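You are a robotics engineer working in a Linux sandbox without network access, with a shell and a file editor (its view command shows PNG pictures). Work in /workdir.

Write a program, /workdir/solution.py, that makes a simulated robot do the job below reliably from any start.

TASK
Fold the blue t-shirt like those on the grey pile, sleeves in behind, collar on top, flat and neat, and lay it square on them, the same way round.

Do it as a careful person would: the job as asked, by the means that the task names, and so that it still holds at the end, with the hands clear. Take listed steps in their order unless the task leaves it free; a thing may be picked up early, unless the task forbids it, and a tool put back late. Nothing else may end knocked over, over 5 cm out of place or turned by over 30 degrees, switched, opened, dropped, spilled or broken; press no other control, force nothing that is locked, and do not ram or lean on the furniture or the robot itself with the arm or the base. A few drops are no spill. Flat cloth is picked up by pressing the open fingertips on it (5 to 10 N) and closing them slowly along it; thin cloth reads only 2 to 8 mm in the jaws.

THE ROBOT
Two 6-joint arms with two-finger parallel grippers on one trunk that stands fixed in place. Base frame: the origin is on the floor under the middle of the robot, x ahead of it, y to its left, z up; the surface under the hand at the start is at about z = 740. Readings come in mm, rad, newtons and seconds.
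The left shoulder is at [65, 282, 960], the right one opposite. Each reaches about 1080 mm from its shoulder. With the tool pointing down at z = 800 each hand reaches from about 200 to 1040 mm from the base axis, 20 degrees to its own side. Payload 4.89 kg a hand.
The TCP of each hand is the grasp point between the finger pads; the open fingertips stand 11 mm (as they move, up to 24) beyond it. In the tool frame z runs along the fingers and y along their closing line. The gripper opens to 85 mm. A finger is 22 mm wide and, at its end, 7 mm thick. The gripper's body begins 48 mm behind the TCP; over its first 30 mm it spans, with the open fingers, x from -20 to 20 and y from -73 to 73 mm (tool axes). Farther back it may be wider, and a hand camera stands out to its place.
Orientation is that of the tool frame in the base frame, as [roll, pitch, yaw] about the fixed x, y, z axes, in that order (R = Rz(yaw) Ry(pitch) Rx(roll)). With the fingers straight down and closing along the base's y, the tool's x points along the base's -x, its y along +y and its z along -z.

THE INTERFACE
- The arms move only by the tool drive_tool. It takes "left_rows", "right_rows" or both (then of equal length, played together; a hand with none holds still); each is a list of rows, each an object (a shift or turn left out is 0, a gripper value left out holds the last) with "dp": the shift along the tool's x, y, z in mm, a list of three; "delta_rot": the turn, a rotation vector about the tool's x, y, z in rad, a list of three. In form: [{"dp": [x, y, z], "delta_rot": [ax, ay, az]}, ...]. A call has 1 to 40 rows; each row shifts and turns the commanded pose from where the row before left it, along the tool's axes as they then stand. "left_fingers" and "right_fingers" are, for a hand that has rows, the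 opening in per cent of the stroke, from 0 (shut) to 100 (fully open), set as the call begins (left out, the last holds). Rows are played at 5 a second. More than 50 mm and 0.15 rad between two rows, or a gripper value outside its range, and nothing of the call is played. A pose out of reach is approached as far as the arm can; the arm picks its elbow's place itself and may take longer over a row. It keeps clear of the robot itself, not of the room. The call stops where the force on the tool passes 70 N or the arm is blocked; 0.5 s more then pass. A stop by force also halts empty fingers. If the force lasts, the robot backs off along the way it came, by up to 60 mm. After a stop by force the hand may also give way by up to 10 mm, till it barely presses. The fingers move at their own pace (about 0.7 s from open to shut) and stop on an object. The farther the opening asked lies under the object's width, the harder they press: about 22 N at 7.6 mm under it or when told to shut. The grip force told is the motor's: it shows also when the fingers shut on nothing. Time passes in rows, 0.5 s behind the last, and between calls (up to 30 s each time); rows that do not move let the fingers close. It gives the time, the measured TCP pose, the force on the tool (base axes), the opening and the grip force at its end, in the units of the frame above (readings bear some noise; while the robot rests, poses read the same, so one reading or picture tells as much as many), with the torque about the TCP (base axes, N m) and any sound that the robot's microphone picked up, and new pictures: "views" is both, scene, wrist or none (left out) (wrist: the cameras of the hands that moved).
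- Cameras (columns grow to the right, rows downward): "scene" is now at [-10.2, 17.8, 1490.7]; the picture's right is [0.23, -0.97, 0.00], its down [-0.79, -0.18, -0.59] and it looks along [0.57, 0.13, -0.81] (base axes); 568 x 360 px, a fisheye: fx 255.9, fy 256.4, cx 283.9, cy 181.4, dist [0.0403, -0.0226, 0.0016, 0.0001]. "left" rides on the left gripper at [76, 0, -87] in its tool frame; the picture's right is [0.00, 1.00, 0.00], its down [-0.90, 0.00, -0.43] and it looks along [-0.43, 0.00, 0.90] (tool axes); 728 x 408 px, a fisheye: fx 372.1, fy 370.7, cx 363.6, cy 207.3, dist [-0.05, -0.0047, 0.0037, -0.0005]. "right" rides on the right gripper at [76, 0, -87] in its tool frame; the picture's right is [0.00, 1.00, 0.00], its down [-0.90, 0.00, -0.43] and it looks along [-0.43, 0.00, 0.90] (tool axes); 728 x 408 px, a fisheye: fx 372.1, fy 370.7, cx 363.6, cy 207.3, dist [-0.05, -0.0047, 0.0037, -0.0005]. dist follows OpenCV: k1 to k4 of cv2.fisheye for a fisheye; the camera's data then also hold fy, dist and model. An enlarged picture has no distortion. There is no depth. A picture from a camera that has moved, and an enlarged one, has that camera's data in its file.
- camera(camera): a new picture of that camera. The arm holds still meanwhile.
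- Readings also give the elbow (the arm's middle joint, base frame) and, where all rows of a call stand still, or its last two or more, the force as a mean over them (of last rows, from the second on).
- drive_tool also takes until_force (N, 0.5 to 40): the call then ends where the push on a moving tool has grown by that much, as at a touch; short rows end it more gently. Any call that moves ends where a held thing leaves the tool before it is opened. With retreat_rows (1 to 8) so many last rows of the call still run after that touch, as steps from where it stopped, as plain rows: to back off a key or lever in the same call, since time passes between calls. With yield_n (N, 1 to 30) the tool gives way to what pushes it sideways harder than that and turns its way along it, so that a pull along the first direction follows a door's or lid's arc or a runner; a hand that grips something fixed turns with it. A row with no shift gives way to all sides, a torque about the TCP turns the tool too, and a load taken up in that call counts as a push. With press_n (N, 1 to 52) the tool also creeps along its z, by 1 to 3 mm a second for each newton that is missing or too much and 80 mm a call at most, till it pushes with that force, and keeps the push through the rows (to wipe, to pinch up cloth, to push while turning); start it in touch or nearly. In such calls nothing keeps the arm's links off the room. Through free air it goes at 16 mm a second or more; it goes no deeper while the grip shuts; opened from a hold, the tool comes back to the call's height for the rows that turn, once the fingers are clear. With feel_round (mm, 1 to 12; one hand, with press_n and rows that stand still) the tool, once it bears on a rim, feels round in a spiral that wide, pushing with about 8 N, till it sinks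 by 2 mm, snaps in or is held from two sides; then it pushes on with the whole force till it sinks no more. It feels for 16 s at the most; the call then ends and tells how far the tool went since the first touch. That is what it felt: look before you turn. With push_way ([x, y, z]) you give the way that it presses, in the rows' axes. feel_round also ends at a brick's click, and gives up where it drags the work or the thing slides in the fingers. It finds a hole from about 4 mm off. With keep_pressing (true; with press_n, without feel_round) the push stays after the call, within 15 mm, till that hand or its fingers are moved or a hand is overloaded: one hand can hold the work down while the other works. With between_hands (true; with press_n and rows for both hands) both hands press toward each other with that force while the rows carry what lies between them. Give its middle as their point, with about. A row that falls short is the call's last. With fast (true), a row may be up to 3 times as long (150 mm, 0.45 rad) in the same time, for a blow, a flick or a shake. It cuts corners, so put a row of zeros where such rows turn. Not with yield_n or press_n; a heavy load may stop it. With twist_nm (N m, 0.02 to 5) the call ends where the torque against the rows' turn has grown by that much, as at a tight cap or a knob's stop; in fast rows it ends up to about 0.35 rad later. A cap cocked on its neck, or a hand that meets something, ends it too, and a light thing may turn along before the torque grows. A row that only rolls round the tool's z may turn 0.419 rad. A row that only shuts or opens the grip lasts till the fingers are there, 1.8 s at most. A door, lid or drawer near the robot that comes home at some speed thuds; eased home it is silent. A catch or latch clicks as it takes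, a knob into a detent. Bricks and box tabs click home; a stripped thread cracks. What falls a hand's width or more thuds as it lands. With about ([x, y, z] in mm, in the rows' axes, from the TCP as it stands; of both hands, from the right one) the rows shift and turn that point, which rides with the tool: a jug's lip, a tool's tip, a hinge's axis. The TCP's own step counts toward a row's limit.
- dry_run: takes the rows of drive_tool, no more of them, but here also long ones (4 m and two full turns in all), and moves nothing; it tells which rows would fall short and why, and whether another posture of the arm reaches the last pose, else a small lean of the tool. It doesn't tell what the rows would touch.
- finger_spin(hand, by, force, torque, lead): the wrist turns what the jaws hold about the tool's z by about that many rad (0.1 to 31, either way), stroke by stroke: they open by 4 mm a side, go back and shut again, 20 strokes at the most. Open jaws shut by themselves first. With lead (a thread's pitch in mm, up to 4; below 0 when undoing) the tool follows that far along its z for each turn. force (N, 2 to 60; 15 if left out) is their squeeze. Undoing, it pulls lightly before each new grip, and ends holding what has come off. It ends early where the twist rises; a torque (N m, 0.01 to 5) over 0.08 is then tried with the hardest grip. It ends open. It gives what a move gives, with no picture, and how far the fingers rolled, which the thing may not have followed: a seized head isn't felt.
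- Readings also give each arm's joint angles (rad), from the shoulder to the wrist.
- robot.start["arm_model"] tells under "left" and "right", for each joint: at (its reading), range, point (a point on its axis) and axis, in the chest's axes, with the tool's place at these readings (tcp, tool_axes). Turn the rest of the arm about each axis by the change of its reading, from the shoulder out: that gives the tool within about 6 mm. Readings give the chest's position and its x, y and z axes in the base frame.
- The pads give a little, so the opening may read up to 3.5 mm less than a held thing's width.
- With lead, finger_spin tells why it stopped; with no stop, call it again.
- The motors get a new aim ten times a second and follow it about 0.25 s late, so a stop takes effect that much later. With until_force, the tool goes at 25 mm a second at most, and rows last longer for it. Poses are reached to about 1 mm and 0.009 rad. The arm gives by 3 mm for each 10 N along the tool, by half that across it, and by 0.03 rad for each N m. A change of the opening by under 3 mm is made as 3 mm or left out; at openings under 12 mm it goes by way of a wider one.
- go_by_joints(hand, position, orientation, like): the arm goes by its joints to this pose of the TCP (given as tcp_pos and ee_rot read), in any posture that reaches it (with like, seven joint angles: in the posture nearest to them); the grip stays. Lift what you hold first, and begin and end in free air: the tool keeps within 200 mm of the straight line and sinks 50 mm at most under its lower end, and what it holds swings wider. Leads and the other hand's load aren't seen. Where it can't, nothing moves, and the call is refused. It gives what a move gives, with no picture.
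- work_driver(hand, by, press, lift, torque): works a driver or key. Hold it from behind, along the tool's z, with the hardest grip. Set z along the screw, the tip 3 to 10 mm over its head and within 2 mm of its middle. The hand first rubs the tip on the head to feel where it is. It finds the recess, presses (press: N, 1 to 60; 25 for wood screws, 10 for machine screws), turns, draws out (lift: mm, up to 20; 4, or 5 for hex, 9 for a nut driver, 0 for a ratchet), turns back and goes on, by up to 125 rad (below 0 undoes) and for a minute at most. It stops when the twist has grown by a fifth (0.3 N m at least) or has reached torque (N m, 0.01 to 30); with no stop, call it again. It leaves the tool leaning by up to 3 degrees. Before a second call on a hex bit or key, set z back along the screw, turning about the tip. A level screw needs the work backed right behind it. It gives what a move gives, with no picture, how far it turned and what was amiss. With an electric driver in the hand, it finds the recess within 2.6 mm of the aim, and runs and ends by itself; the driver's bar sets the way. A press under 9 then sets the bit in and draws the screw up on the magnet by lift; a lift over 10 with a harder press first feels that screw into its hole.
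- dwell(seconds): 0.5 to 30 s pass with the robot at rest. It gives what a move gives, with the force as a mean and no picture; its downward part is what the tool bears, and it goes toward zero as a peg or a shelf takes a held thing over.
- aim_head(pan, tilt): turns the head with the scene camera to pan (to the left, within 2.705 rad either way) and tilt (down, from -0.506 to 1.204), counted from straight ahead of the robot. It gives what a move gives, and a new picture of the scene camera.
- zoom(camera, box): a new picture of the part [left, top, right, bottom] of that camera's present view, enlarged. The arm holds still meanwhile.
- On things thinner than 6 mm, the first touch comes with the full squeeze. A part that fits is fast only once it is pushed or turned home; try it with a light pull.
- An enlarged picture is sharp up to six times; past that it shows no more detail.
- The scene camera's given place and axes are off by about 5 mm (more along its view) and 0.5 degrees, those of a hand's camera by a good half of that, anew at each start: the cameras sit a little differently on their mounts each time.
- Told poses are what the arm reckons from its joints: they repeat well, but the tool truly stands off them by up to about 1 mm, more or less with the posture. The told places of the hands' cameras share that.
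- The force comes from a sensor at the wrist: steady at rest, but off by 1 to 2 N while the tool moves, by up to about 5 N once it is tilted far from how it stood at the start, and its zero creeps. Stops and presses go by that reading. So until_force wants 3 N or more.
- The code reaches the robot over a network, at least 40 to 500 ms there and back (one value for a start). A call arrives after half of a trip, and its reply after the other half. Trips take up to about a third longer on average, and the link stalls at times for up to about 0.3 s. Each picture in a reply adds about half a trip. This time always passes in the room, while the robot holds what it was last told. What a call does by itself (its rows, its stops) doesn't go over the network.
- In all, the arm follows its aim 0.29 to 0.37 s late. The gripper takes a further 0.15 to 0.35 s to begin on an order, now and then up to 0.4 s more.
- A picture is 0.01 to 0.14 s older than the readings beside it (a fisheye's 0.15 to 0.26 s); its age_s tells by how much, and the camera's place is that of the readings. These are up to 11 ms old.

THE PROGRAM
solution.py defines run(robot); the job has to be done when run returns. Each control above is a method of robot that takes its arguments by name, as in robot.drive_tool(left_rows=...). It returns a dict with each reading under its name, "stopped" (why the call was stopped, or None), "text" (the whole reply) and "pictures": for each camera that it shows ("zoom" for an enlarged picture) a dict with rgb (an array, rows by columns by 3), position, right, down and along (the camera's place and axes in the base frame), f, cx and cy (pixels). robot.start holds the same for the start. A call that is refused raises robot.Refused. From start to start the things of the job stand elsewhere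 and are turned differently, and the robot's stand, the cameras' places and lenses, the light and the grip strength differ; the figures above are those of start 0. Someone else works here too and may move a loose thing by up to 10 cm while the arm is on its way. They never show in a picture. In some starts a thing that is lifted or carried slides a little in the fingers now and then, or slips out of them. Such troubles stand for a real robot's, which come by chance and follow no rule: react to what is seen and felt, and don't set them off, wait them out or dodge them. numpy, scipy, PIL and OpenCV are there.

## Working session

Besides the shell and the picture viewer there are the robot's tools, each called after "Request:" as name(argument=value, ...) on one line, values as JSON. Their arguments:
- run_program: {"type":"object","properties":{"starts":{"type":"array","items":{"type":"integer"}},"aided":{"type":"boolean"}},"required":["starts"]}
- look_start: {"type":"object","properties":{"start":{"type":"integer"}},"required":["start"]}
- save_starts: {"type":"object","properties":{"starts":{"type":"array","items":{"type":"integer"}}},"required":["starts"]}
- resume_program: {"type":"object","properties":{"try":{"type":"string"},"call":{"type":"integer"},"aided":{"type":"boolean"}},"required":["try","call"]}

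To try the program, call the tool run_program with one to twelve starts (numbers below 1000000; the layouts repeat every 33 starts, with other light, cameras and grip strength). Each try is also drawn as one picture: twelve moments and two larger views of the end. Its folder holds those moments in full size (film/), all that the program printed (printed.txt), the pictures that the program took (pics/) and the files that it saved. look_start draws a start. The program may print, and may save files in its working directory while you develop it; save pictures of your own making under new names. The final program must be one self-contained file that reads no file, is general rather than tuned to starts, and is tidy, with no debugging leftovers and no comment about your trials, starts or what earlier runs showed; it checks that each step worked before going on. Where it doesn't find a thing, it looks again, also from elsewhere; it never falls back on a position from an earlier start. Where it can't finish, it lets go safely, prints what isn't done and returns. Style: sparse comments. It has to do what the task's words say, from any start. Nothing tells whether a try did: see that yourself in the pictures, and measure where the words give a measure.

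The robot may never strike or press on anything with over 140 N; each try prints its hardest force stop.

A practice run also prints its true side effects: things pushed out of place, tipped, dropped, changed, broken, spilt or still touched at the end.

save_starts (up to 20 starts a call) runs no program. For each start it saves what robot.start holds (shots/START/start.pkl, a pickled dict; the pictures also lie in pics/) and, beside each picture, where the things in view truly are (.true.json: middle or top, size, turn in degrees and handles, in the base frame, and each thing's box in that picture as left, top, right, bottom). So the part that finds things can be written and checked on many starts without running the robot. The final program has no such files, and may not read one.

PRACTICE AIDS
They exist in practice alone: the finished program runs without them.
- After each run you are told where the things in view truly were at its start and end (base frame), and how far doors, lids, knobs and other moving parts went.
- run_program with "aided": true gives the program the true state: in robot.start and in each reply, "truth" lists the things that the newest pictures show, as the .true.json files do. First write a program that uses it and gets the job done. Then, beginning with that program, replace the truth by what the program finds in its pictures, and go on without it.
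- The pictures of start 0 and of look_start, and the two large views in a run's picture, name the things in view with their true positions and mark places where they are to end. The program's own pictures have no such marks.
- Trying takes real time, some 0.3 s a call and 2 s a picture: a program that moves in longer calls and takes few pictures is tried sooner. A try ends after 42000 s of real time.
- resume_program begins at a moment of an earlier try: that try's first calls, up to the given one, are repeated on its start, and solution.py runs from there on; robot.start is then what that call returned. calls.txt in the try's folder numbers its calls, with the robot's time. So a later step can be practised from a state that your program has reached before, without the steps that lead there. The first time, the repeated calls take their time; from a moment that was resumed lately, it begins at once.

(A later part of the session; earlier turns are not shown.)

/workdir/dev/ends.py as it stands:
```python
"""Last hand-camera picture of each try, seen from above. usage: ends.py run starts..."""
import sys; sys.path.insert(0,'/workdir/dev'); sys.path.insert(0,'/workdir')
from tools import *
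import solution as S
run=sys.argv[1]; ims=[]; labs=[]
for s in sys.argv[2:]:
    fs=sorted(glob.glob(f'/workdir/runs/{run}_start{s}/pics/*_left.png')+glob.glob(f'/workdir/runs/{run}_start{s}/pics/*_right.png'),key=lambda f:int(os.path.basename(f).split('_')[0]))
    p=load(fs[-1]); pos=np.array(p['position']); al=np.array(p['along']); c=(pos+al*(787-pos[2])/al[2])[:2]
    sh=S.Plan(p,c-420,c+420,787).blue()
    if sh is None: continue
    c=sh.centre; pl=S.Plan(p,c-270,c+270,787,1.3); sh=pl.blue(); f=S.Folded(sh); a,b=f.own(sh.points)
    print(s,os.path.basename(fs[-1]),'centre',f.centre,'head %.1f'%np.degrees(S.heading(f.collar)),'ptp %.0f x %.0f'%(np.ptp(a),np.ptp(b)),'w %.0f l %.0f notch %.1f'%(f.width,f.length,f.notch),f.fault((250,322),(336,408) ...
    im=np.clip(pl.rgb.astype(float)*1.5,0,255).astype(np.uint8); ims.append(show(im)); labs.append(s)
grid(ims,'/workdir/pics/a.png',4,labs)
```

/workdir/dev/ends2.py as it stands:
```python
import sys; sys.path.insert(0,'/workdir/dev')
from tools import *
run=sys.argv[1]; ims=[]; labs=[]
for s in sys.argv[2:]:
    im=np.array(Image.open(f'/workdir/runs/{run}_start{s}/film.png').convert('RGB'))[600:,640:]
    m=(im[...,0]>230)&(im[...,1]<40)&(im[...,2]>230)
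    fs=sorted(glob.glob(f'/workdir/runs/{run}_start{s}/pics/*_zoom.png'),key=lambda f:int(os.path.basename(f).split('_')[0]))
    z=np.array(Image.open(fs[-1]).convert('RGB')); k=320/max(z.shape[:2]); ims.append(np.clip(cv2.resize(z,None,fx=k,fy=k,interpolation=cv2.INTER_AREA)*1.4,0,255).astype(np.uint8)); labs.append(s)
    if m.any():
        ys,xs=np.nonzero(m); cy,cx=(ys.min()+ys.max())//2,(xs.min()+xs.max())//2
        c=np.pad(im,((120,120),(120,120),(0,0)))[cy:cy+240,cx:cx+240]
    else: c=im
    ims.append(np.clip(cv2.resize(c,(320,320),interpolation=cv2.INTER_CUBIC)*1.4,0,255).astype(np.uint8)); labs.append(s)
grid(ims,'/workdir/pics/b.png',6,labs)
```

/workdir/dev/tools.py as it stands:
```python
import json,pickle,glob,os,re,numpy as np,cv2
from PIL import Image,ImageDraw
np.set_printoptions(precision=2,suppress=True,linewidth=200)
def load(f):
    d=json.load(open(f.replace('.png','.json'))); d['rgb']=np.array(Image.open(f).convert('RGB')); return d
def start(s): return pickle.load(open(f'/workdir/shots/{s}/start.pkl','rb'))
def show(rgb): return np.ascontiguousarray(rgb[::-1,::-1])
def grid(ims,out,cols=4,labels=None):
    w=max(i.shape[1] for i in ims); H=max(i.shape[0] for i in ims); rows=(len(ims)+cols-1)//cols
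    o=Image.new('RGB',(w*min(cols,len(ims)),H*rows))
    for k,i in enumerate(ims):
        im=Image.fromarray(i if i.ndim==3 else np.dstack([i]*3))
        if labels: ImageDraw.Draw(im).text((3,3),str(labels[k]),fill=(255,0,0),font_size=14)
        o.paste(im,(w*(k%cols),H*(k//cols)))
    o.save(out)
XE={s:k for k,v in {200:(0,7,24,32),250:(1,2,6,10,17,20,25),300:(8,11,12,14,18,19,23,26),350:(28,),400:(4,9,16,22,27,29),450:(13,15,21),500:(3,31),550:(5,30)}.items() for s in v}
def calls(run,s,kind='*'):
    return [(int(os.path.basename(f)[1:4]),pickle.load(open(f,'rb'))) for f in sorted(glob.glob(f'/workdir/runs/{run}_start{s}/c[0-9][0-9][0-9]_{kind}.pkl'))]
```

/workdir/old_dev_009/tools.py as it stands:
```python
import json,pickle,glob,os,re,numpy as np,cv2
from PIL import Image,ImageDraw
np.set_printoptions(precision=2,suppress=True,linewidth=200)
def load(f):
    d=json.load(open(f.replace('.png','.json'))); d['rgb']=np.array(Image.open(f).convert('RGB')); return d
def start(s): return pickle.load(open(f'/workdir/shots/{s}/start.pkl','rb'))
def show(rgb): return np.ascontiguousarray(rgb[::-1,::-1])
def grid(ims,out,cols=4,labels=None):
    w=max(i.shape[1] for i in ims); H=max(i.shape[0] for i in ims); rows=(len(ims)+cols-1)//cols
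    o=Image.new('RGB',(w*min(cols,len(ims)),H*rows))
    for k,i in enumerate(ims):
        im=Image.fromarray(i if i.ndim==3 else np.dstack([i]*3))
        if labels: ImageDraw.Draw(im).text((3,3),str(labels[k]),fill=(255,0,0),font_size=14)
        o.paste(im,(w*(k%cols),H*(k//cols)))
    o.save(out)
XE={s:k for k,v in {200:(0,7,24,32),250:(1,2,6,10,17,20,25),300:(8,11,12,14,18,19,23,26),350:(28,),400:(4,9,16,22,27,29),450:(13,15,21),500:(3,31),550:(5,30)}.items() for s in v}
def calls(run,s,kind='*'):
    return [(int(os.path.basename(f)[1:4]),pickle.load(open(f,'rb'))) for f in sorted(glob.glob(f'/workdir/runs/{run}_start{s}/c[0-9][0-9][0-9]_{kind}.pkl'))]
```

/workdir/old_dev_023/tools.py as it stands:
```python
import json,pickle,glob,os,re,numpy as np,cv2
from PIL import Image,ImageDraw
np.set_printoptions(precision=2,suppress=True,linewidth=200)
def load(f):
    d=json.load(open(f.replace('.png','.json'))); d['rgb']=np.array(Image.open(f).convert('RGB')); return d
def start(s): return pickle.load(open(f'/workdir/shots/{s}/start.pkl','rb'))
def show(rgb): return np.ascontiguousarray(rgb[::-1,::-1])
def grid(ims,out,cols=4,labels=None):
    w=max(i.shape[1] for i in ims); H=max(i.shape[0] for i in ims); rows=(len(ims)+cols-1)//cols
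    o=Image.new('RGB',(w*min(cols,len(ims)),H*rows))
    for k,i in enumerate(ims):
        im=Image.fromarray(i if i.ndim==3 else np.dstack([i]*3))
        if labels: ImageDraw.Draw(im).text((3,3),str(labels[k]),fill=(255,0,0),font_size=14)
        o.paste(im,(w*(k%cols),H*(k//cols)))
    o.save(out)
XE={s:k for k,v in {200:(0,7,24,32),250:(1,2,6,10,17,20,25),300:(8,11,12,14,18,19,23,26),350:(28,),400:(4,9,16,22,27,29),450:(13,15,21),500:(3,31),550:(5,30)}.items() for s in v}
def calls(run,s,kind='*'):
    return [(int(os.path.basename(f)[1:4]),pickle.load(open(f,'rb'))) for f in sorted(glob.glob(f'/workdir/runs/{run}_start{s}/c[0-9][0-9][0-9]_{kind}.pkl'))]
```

View /workdir/pics/a.png

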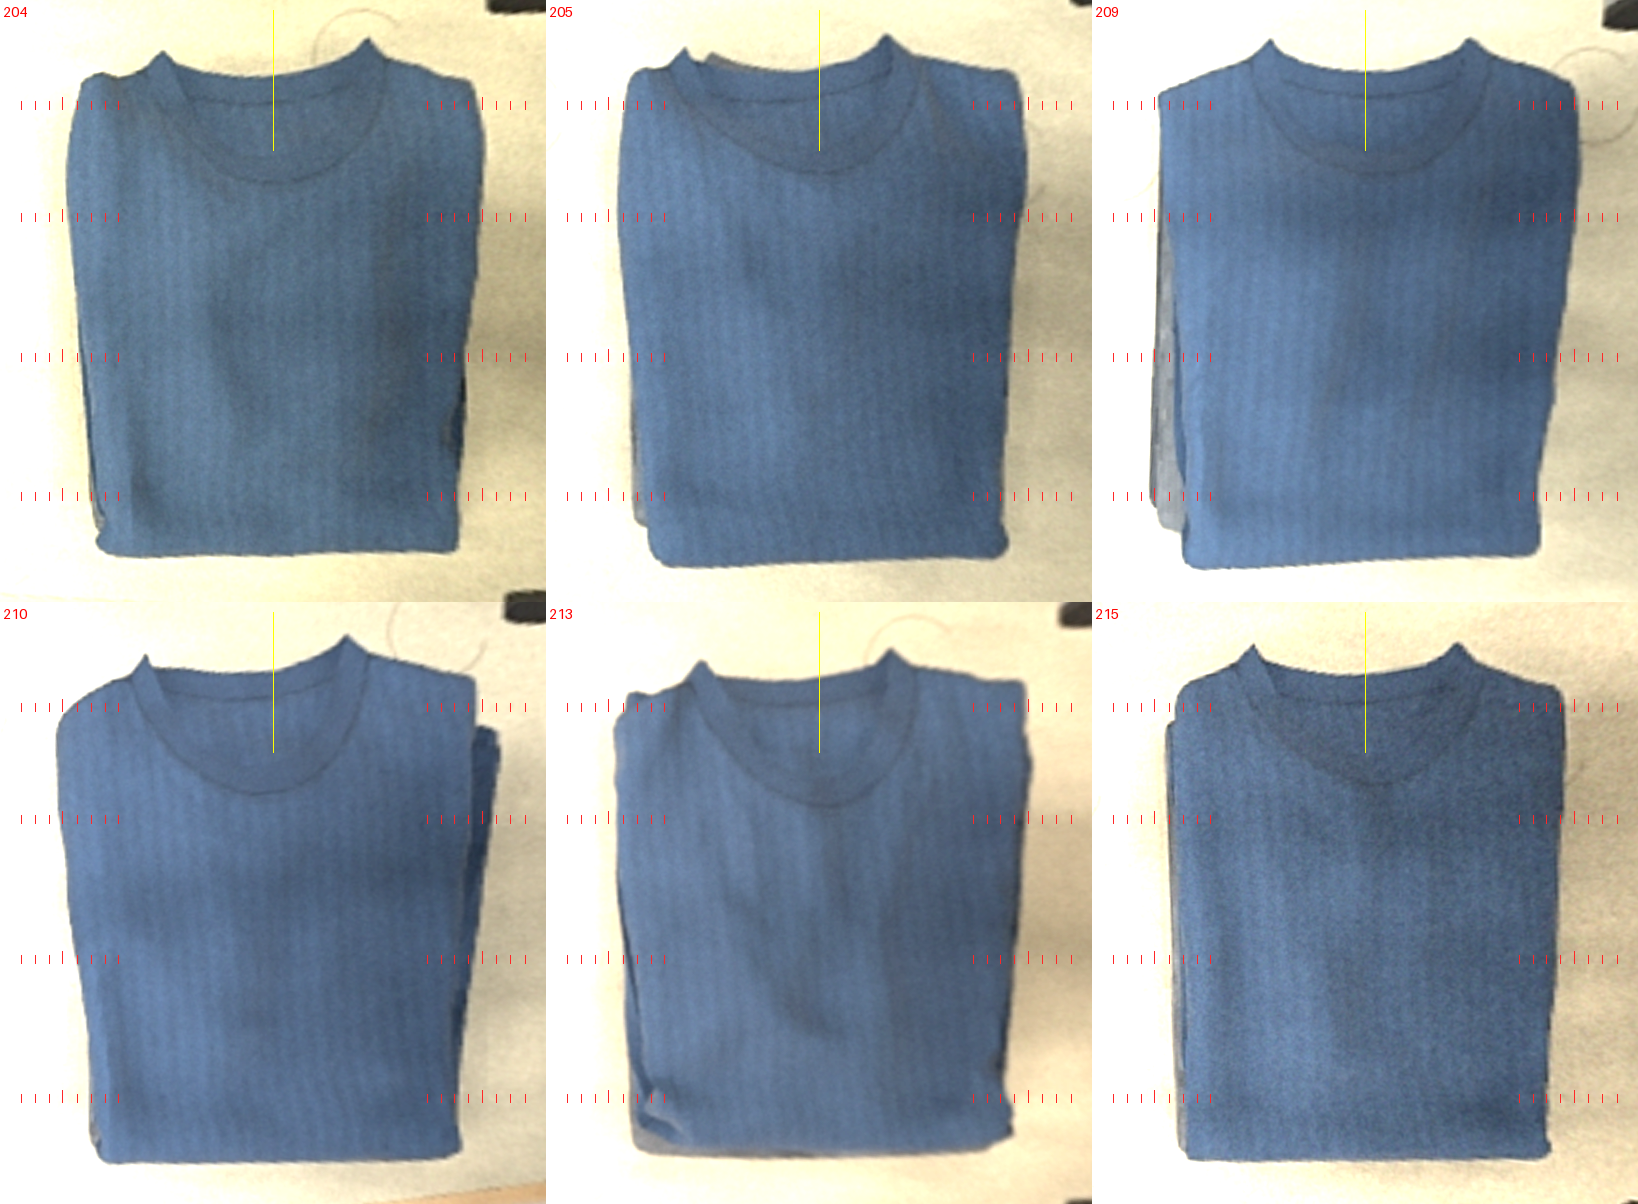

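View /workdir/pics/b.png

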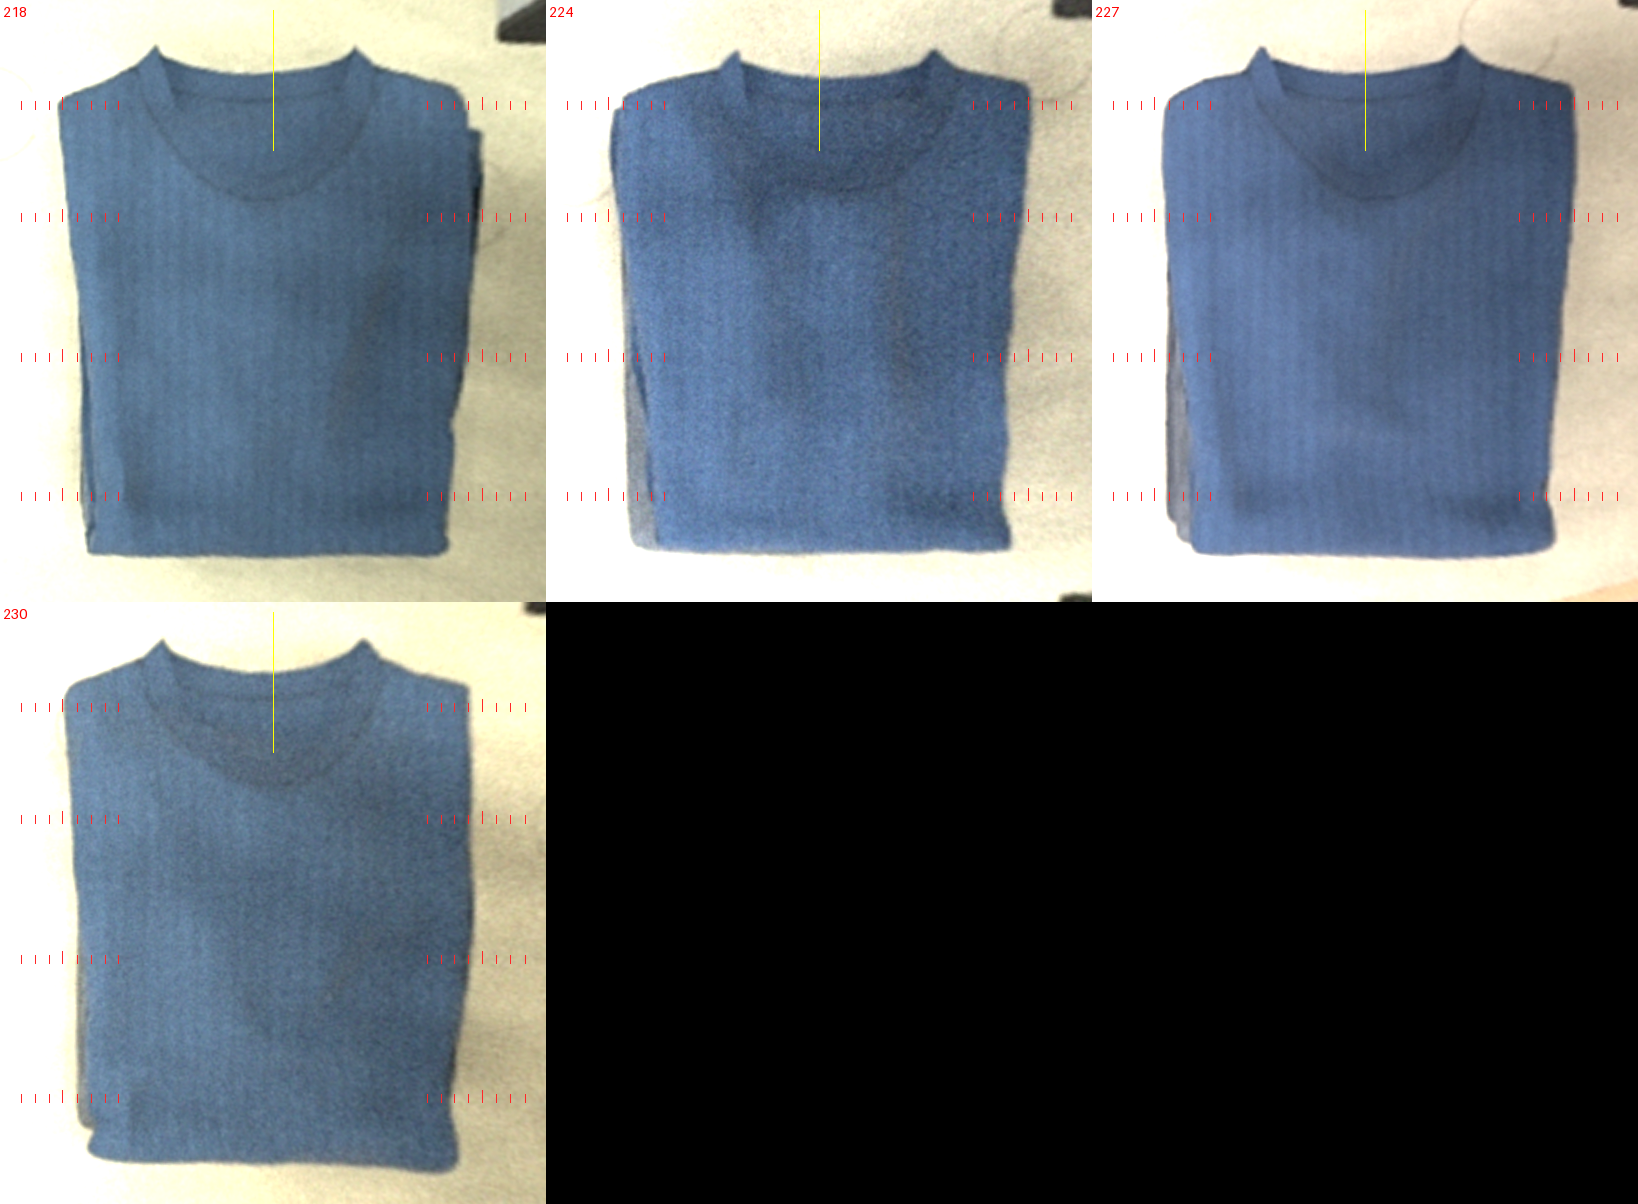

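```bash
cd /workdir; python dev/ends2.py 032 204 205 209 210 213 215 218 224 227 230; python dev/ends.py 032 204 205 209 210 213 215 218 224 227 230 | cut -c1-110; grep -n "#" solution.py; grep -n "^import\|^from\|print(" solution.py; grep -n -i "truth\|pickle\|json\|imwrite\|sleep" solution.py
```

```text
204 244_right.png centre [ 502.89 -355.69] head 3.0 ptp 299 x 368 w 279 l 362 notch 20.8 None
205 395_right.png centre [ 519.02 -391.17] head 8.3 ptp 292 x 378 w 273 l 372 notch 12.5 None
209 367_right.png centre [ 603.14 -326.24] head -4.7 ptp 302 x 378 w 280 l 371 notch 18.9 None
210 782_right.png centre [ 561.28 -359.97] head -7.1 ptp 317 x 376 w 287 l 369 notch 17.0 None
213 150_right.png centre [ 710.79 -393.49] head 0.8 ptp 297 x 359 w 282 l 357 notch 13.3 None
215 166_right.png centre [ 586.42 -424.62] head -2.6 ptp 285 x 368 w 272 l 367 notch 19.1 None
218 144_right.png centre [ 587.3  -438.41] head 13.4 ptp 302 x 361 w 276 l 363 notch 15.7 None
224 228_right.png centre [ 593.14 -307.92] head -9.6 ptp 301 x 357 w 274 l 358 notch 14.6 None
227 296_right.png centre [ 678.72 -351.51] head -15.1 ptp 295 x 364 w 278 l 363 notch 17.4 None
230 176_right.png centre [ 524.7  -294.69] head 13.6 ptp 292 x 378 w 277 l 371 notch 19.6 None
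21:# The sides open a little whenever the shirt hangs, so they are folded narrower: to this, at the shoulders and at the hem.
82:        # Folded any tighter, the arm meets its own base.
290:        # Yellowness against the table top: about -0.2 on the grey shirts and -0.5 on the blue one.
468:        # The neck points stand out beyond the rest of the collar end.
472:        # What is hidden within the rectangle counts as cloth.
504:# Half of the flat shirt's outline: down from the neck points, and aside from its middle.
515:    # The neck and the sleeves' ends tell more than the long straight edges do.
530:        # The collar has to end in the middle, so the middle line is drawn through the neck as it lies.
653:        # The wall shows through behind the tub, so its far part is taken as continued.
685:# A place to pinch, the heading of the closing line, the play in that heading, and for a point of cloth the way to its tip.
694:    # Distances from an arm's base between which a hand can pinch upright, and up to which it can leaning.
868:        # Shut again clear of the table, the fingers take a firmer hold.
907:    # The stretch of table that the flat shirt and the hands at its ends need.
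923:                # The finger pads are as grey as the pile.
997:        # The pile's far end is easiest to reach straight ahead of the right arm.
1097:    # The steps after which no new fold is begun, and those that it takes to fold the shirt anew.
1103:        # Where a true corner of the shirt is known to lie, and whether the shirt lies in a line between two.
1106:        # How often the shirt has lain spread since it last hung from a corner, and how often front up to no avail.
1170:            # The higher the shirt hangs and the longer the line, the better its lowest corner shows afterwards.
1269:        # What hung lowest is a true corner too, and less twisted than those that were held.
1273:        # Where a further corner shows it is taken every other time, so that the same lie does not keep coming back.
1366:        # Seen from the head, a raised fold seems farther off than it is.
1484:        # The cloth comes to lie a little ahead of where it is aimed.
7:from collections import namedtuple
8:from functools import partial
9:from itertools import islice, product
11:import cv2
12:import numpy as np
13:from scipy import ndimage, spatial
14:from scipy.spatial.transform import Rotation
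1495:        print(f"On the pile: {np.ptp(aside):.0f} x {np.ptp(along):.0f} mm, edges within {np.abs(edges).max():.0f} mm of the pile's")
1563:                        print("Folding anew:", fault or "it cannot be laid square on the pile")
1575:                    print("Folding anew:", fault)
1579:                print("Trying again:", trouble)
1627:        print("Not done: the grey pile is not back in its place")
1628:    print(f"Not done with the blue shirt: {undone}" if undone else "The blue shirt lies folded on the pile")
```

View /workdir/pics/b.png

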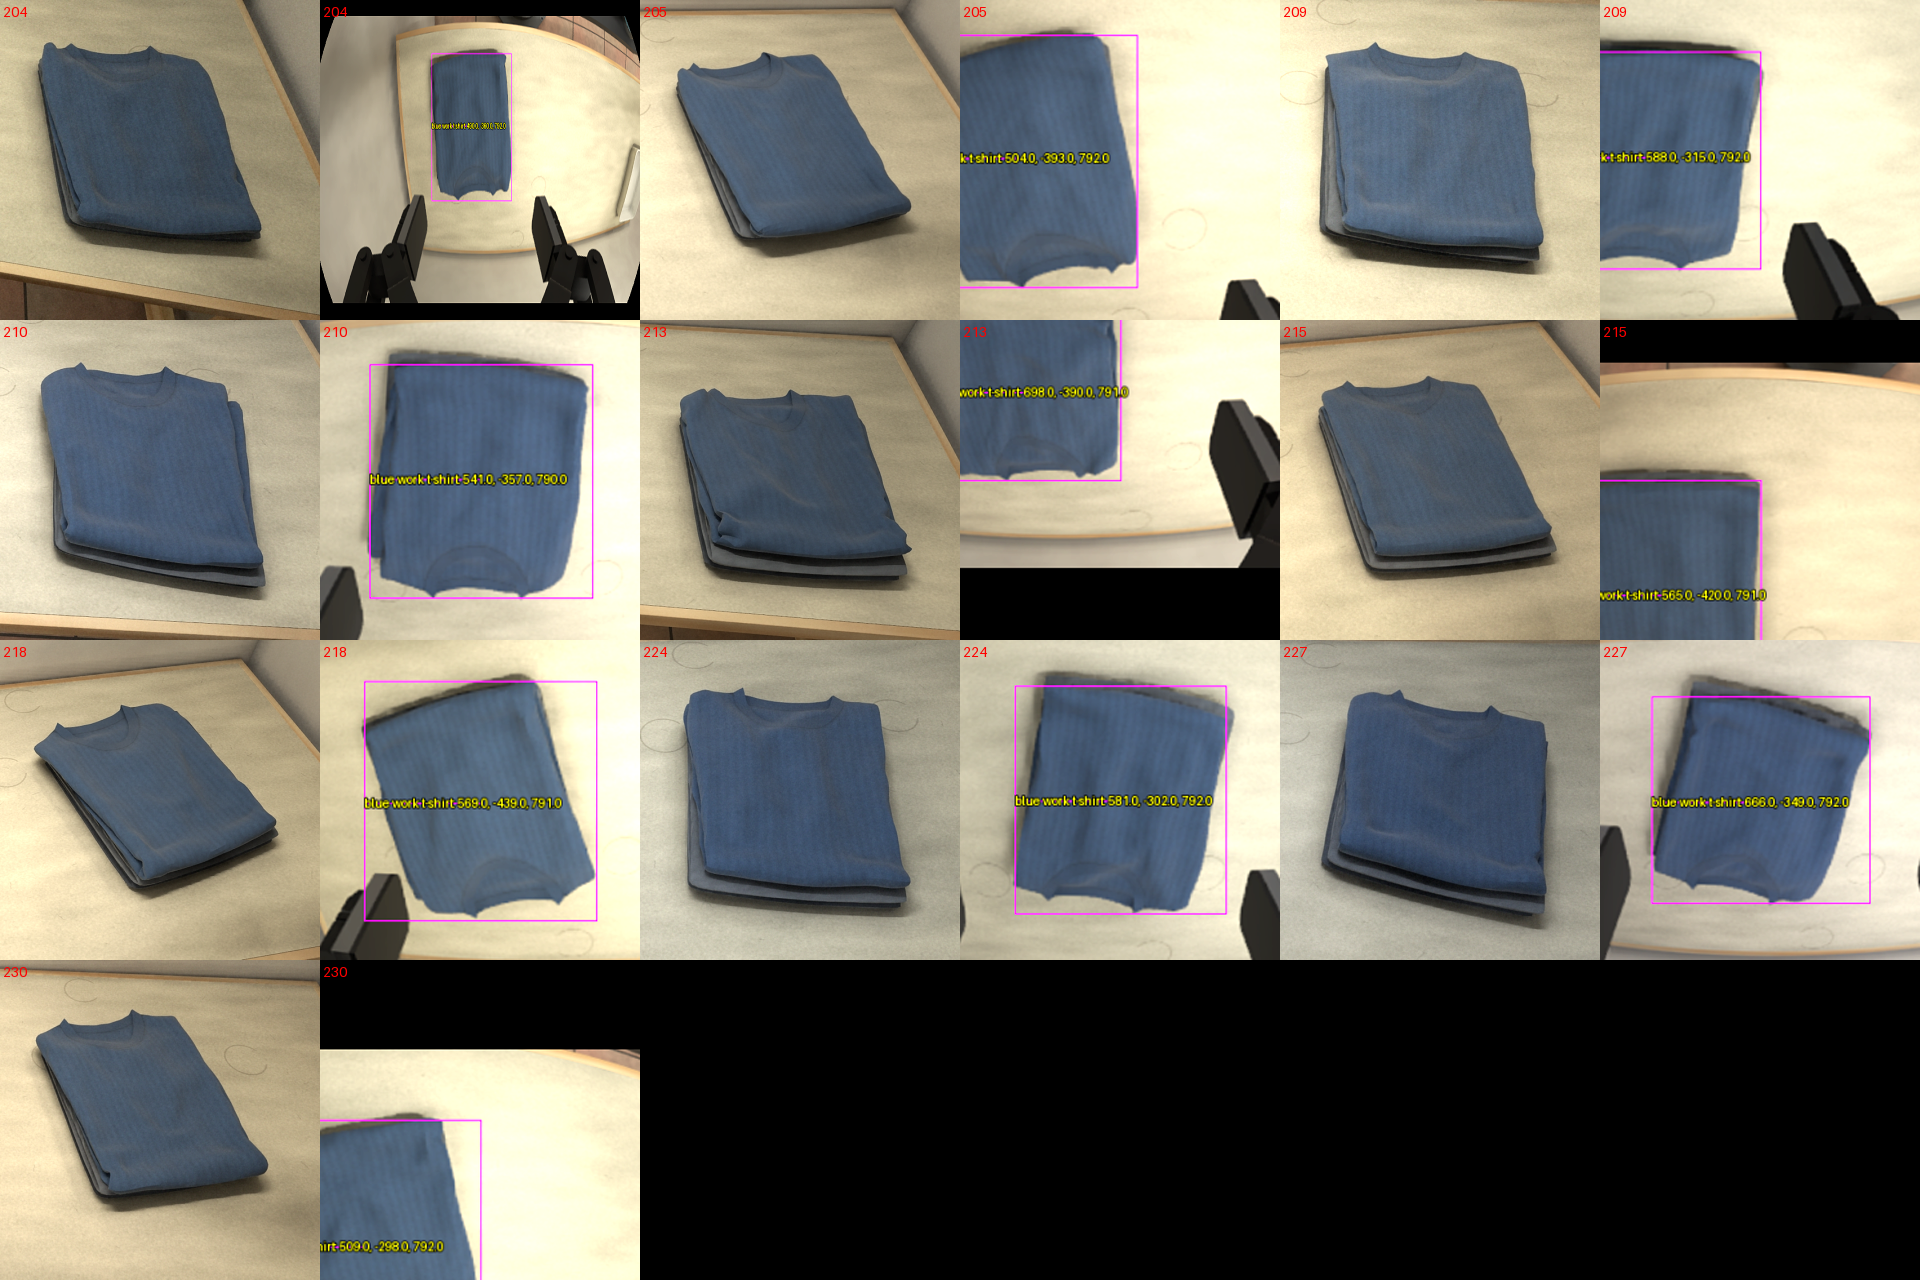

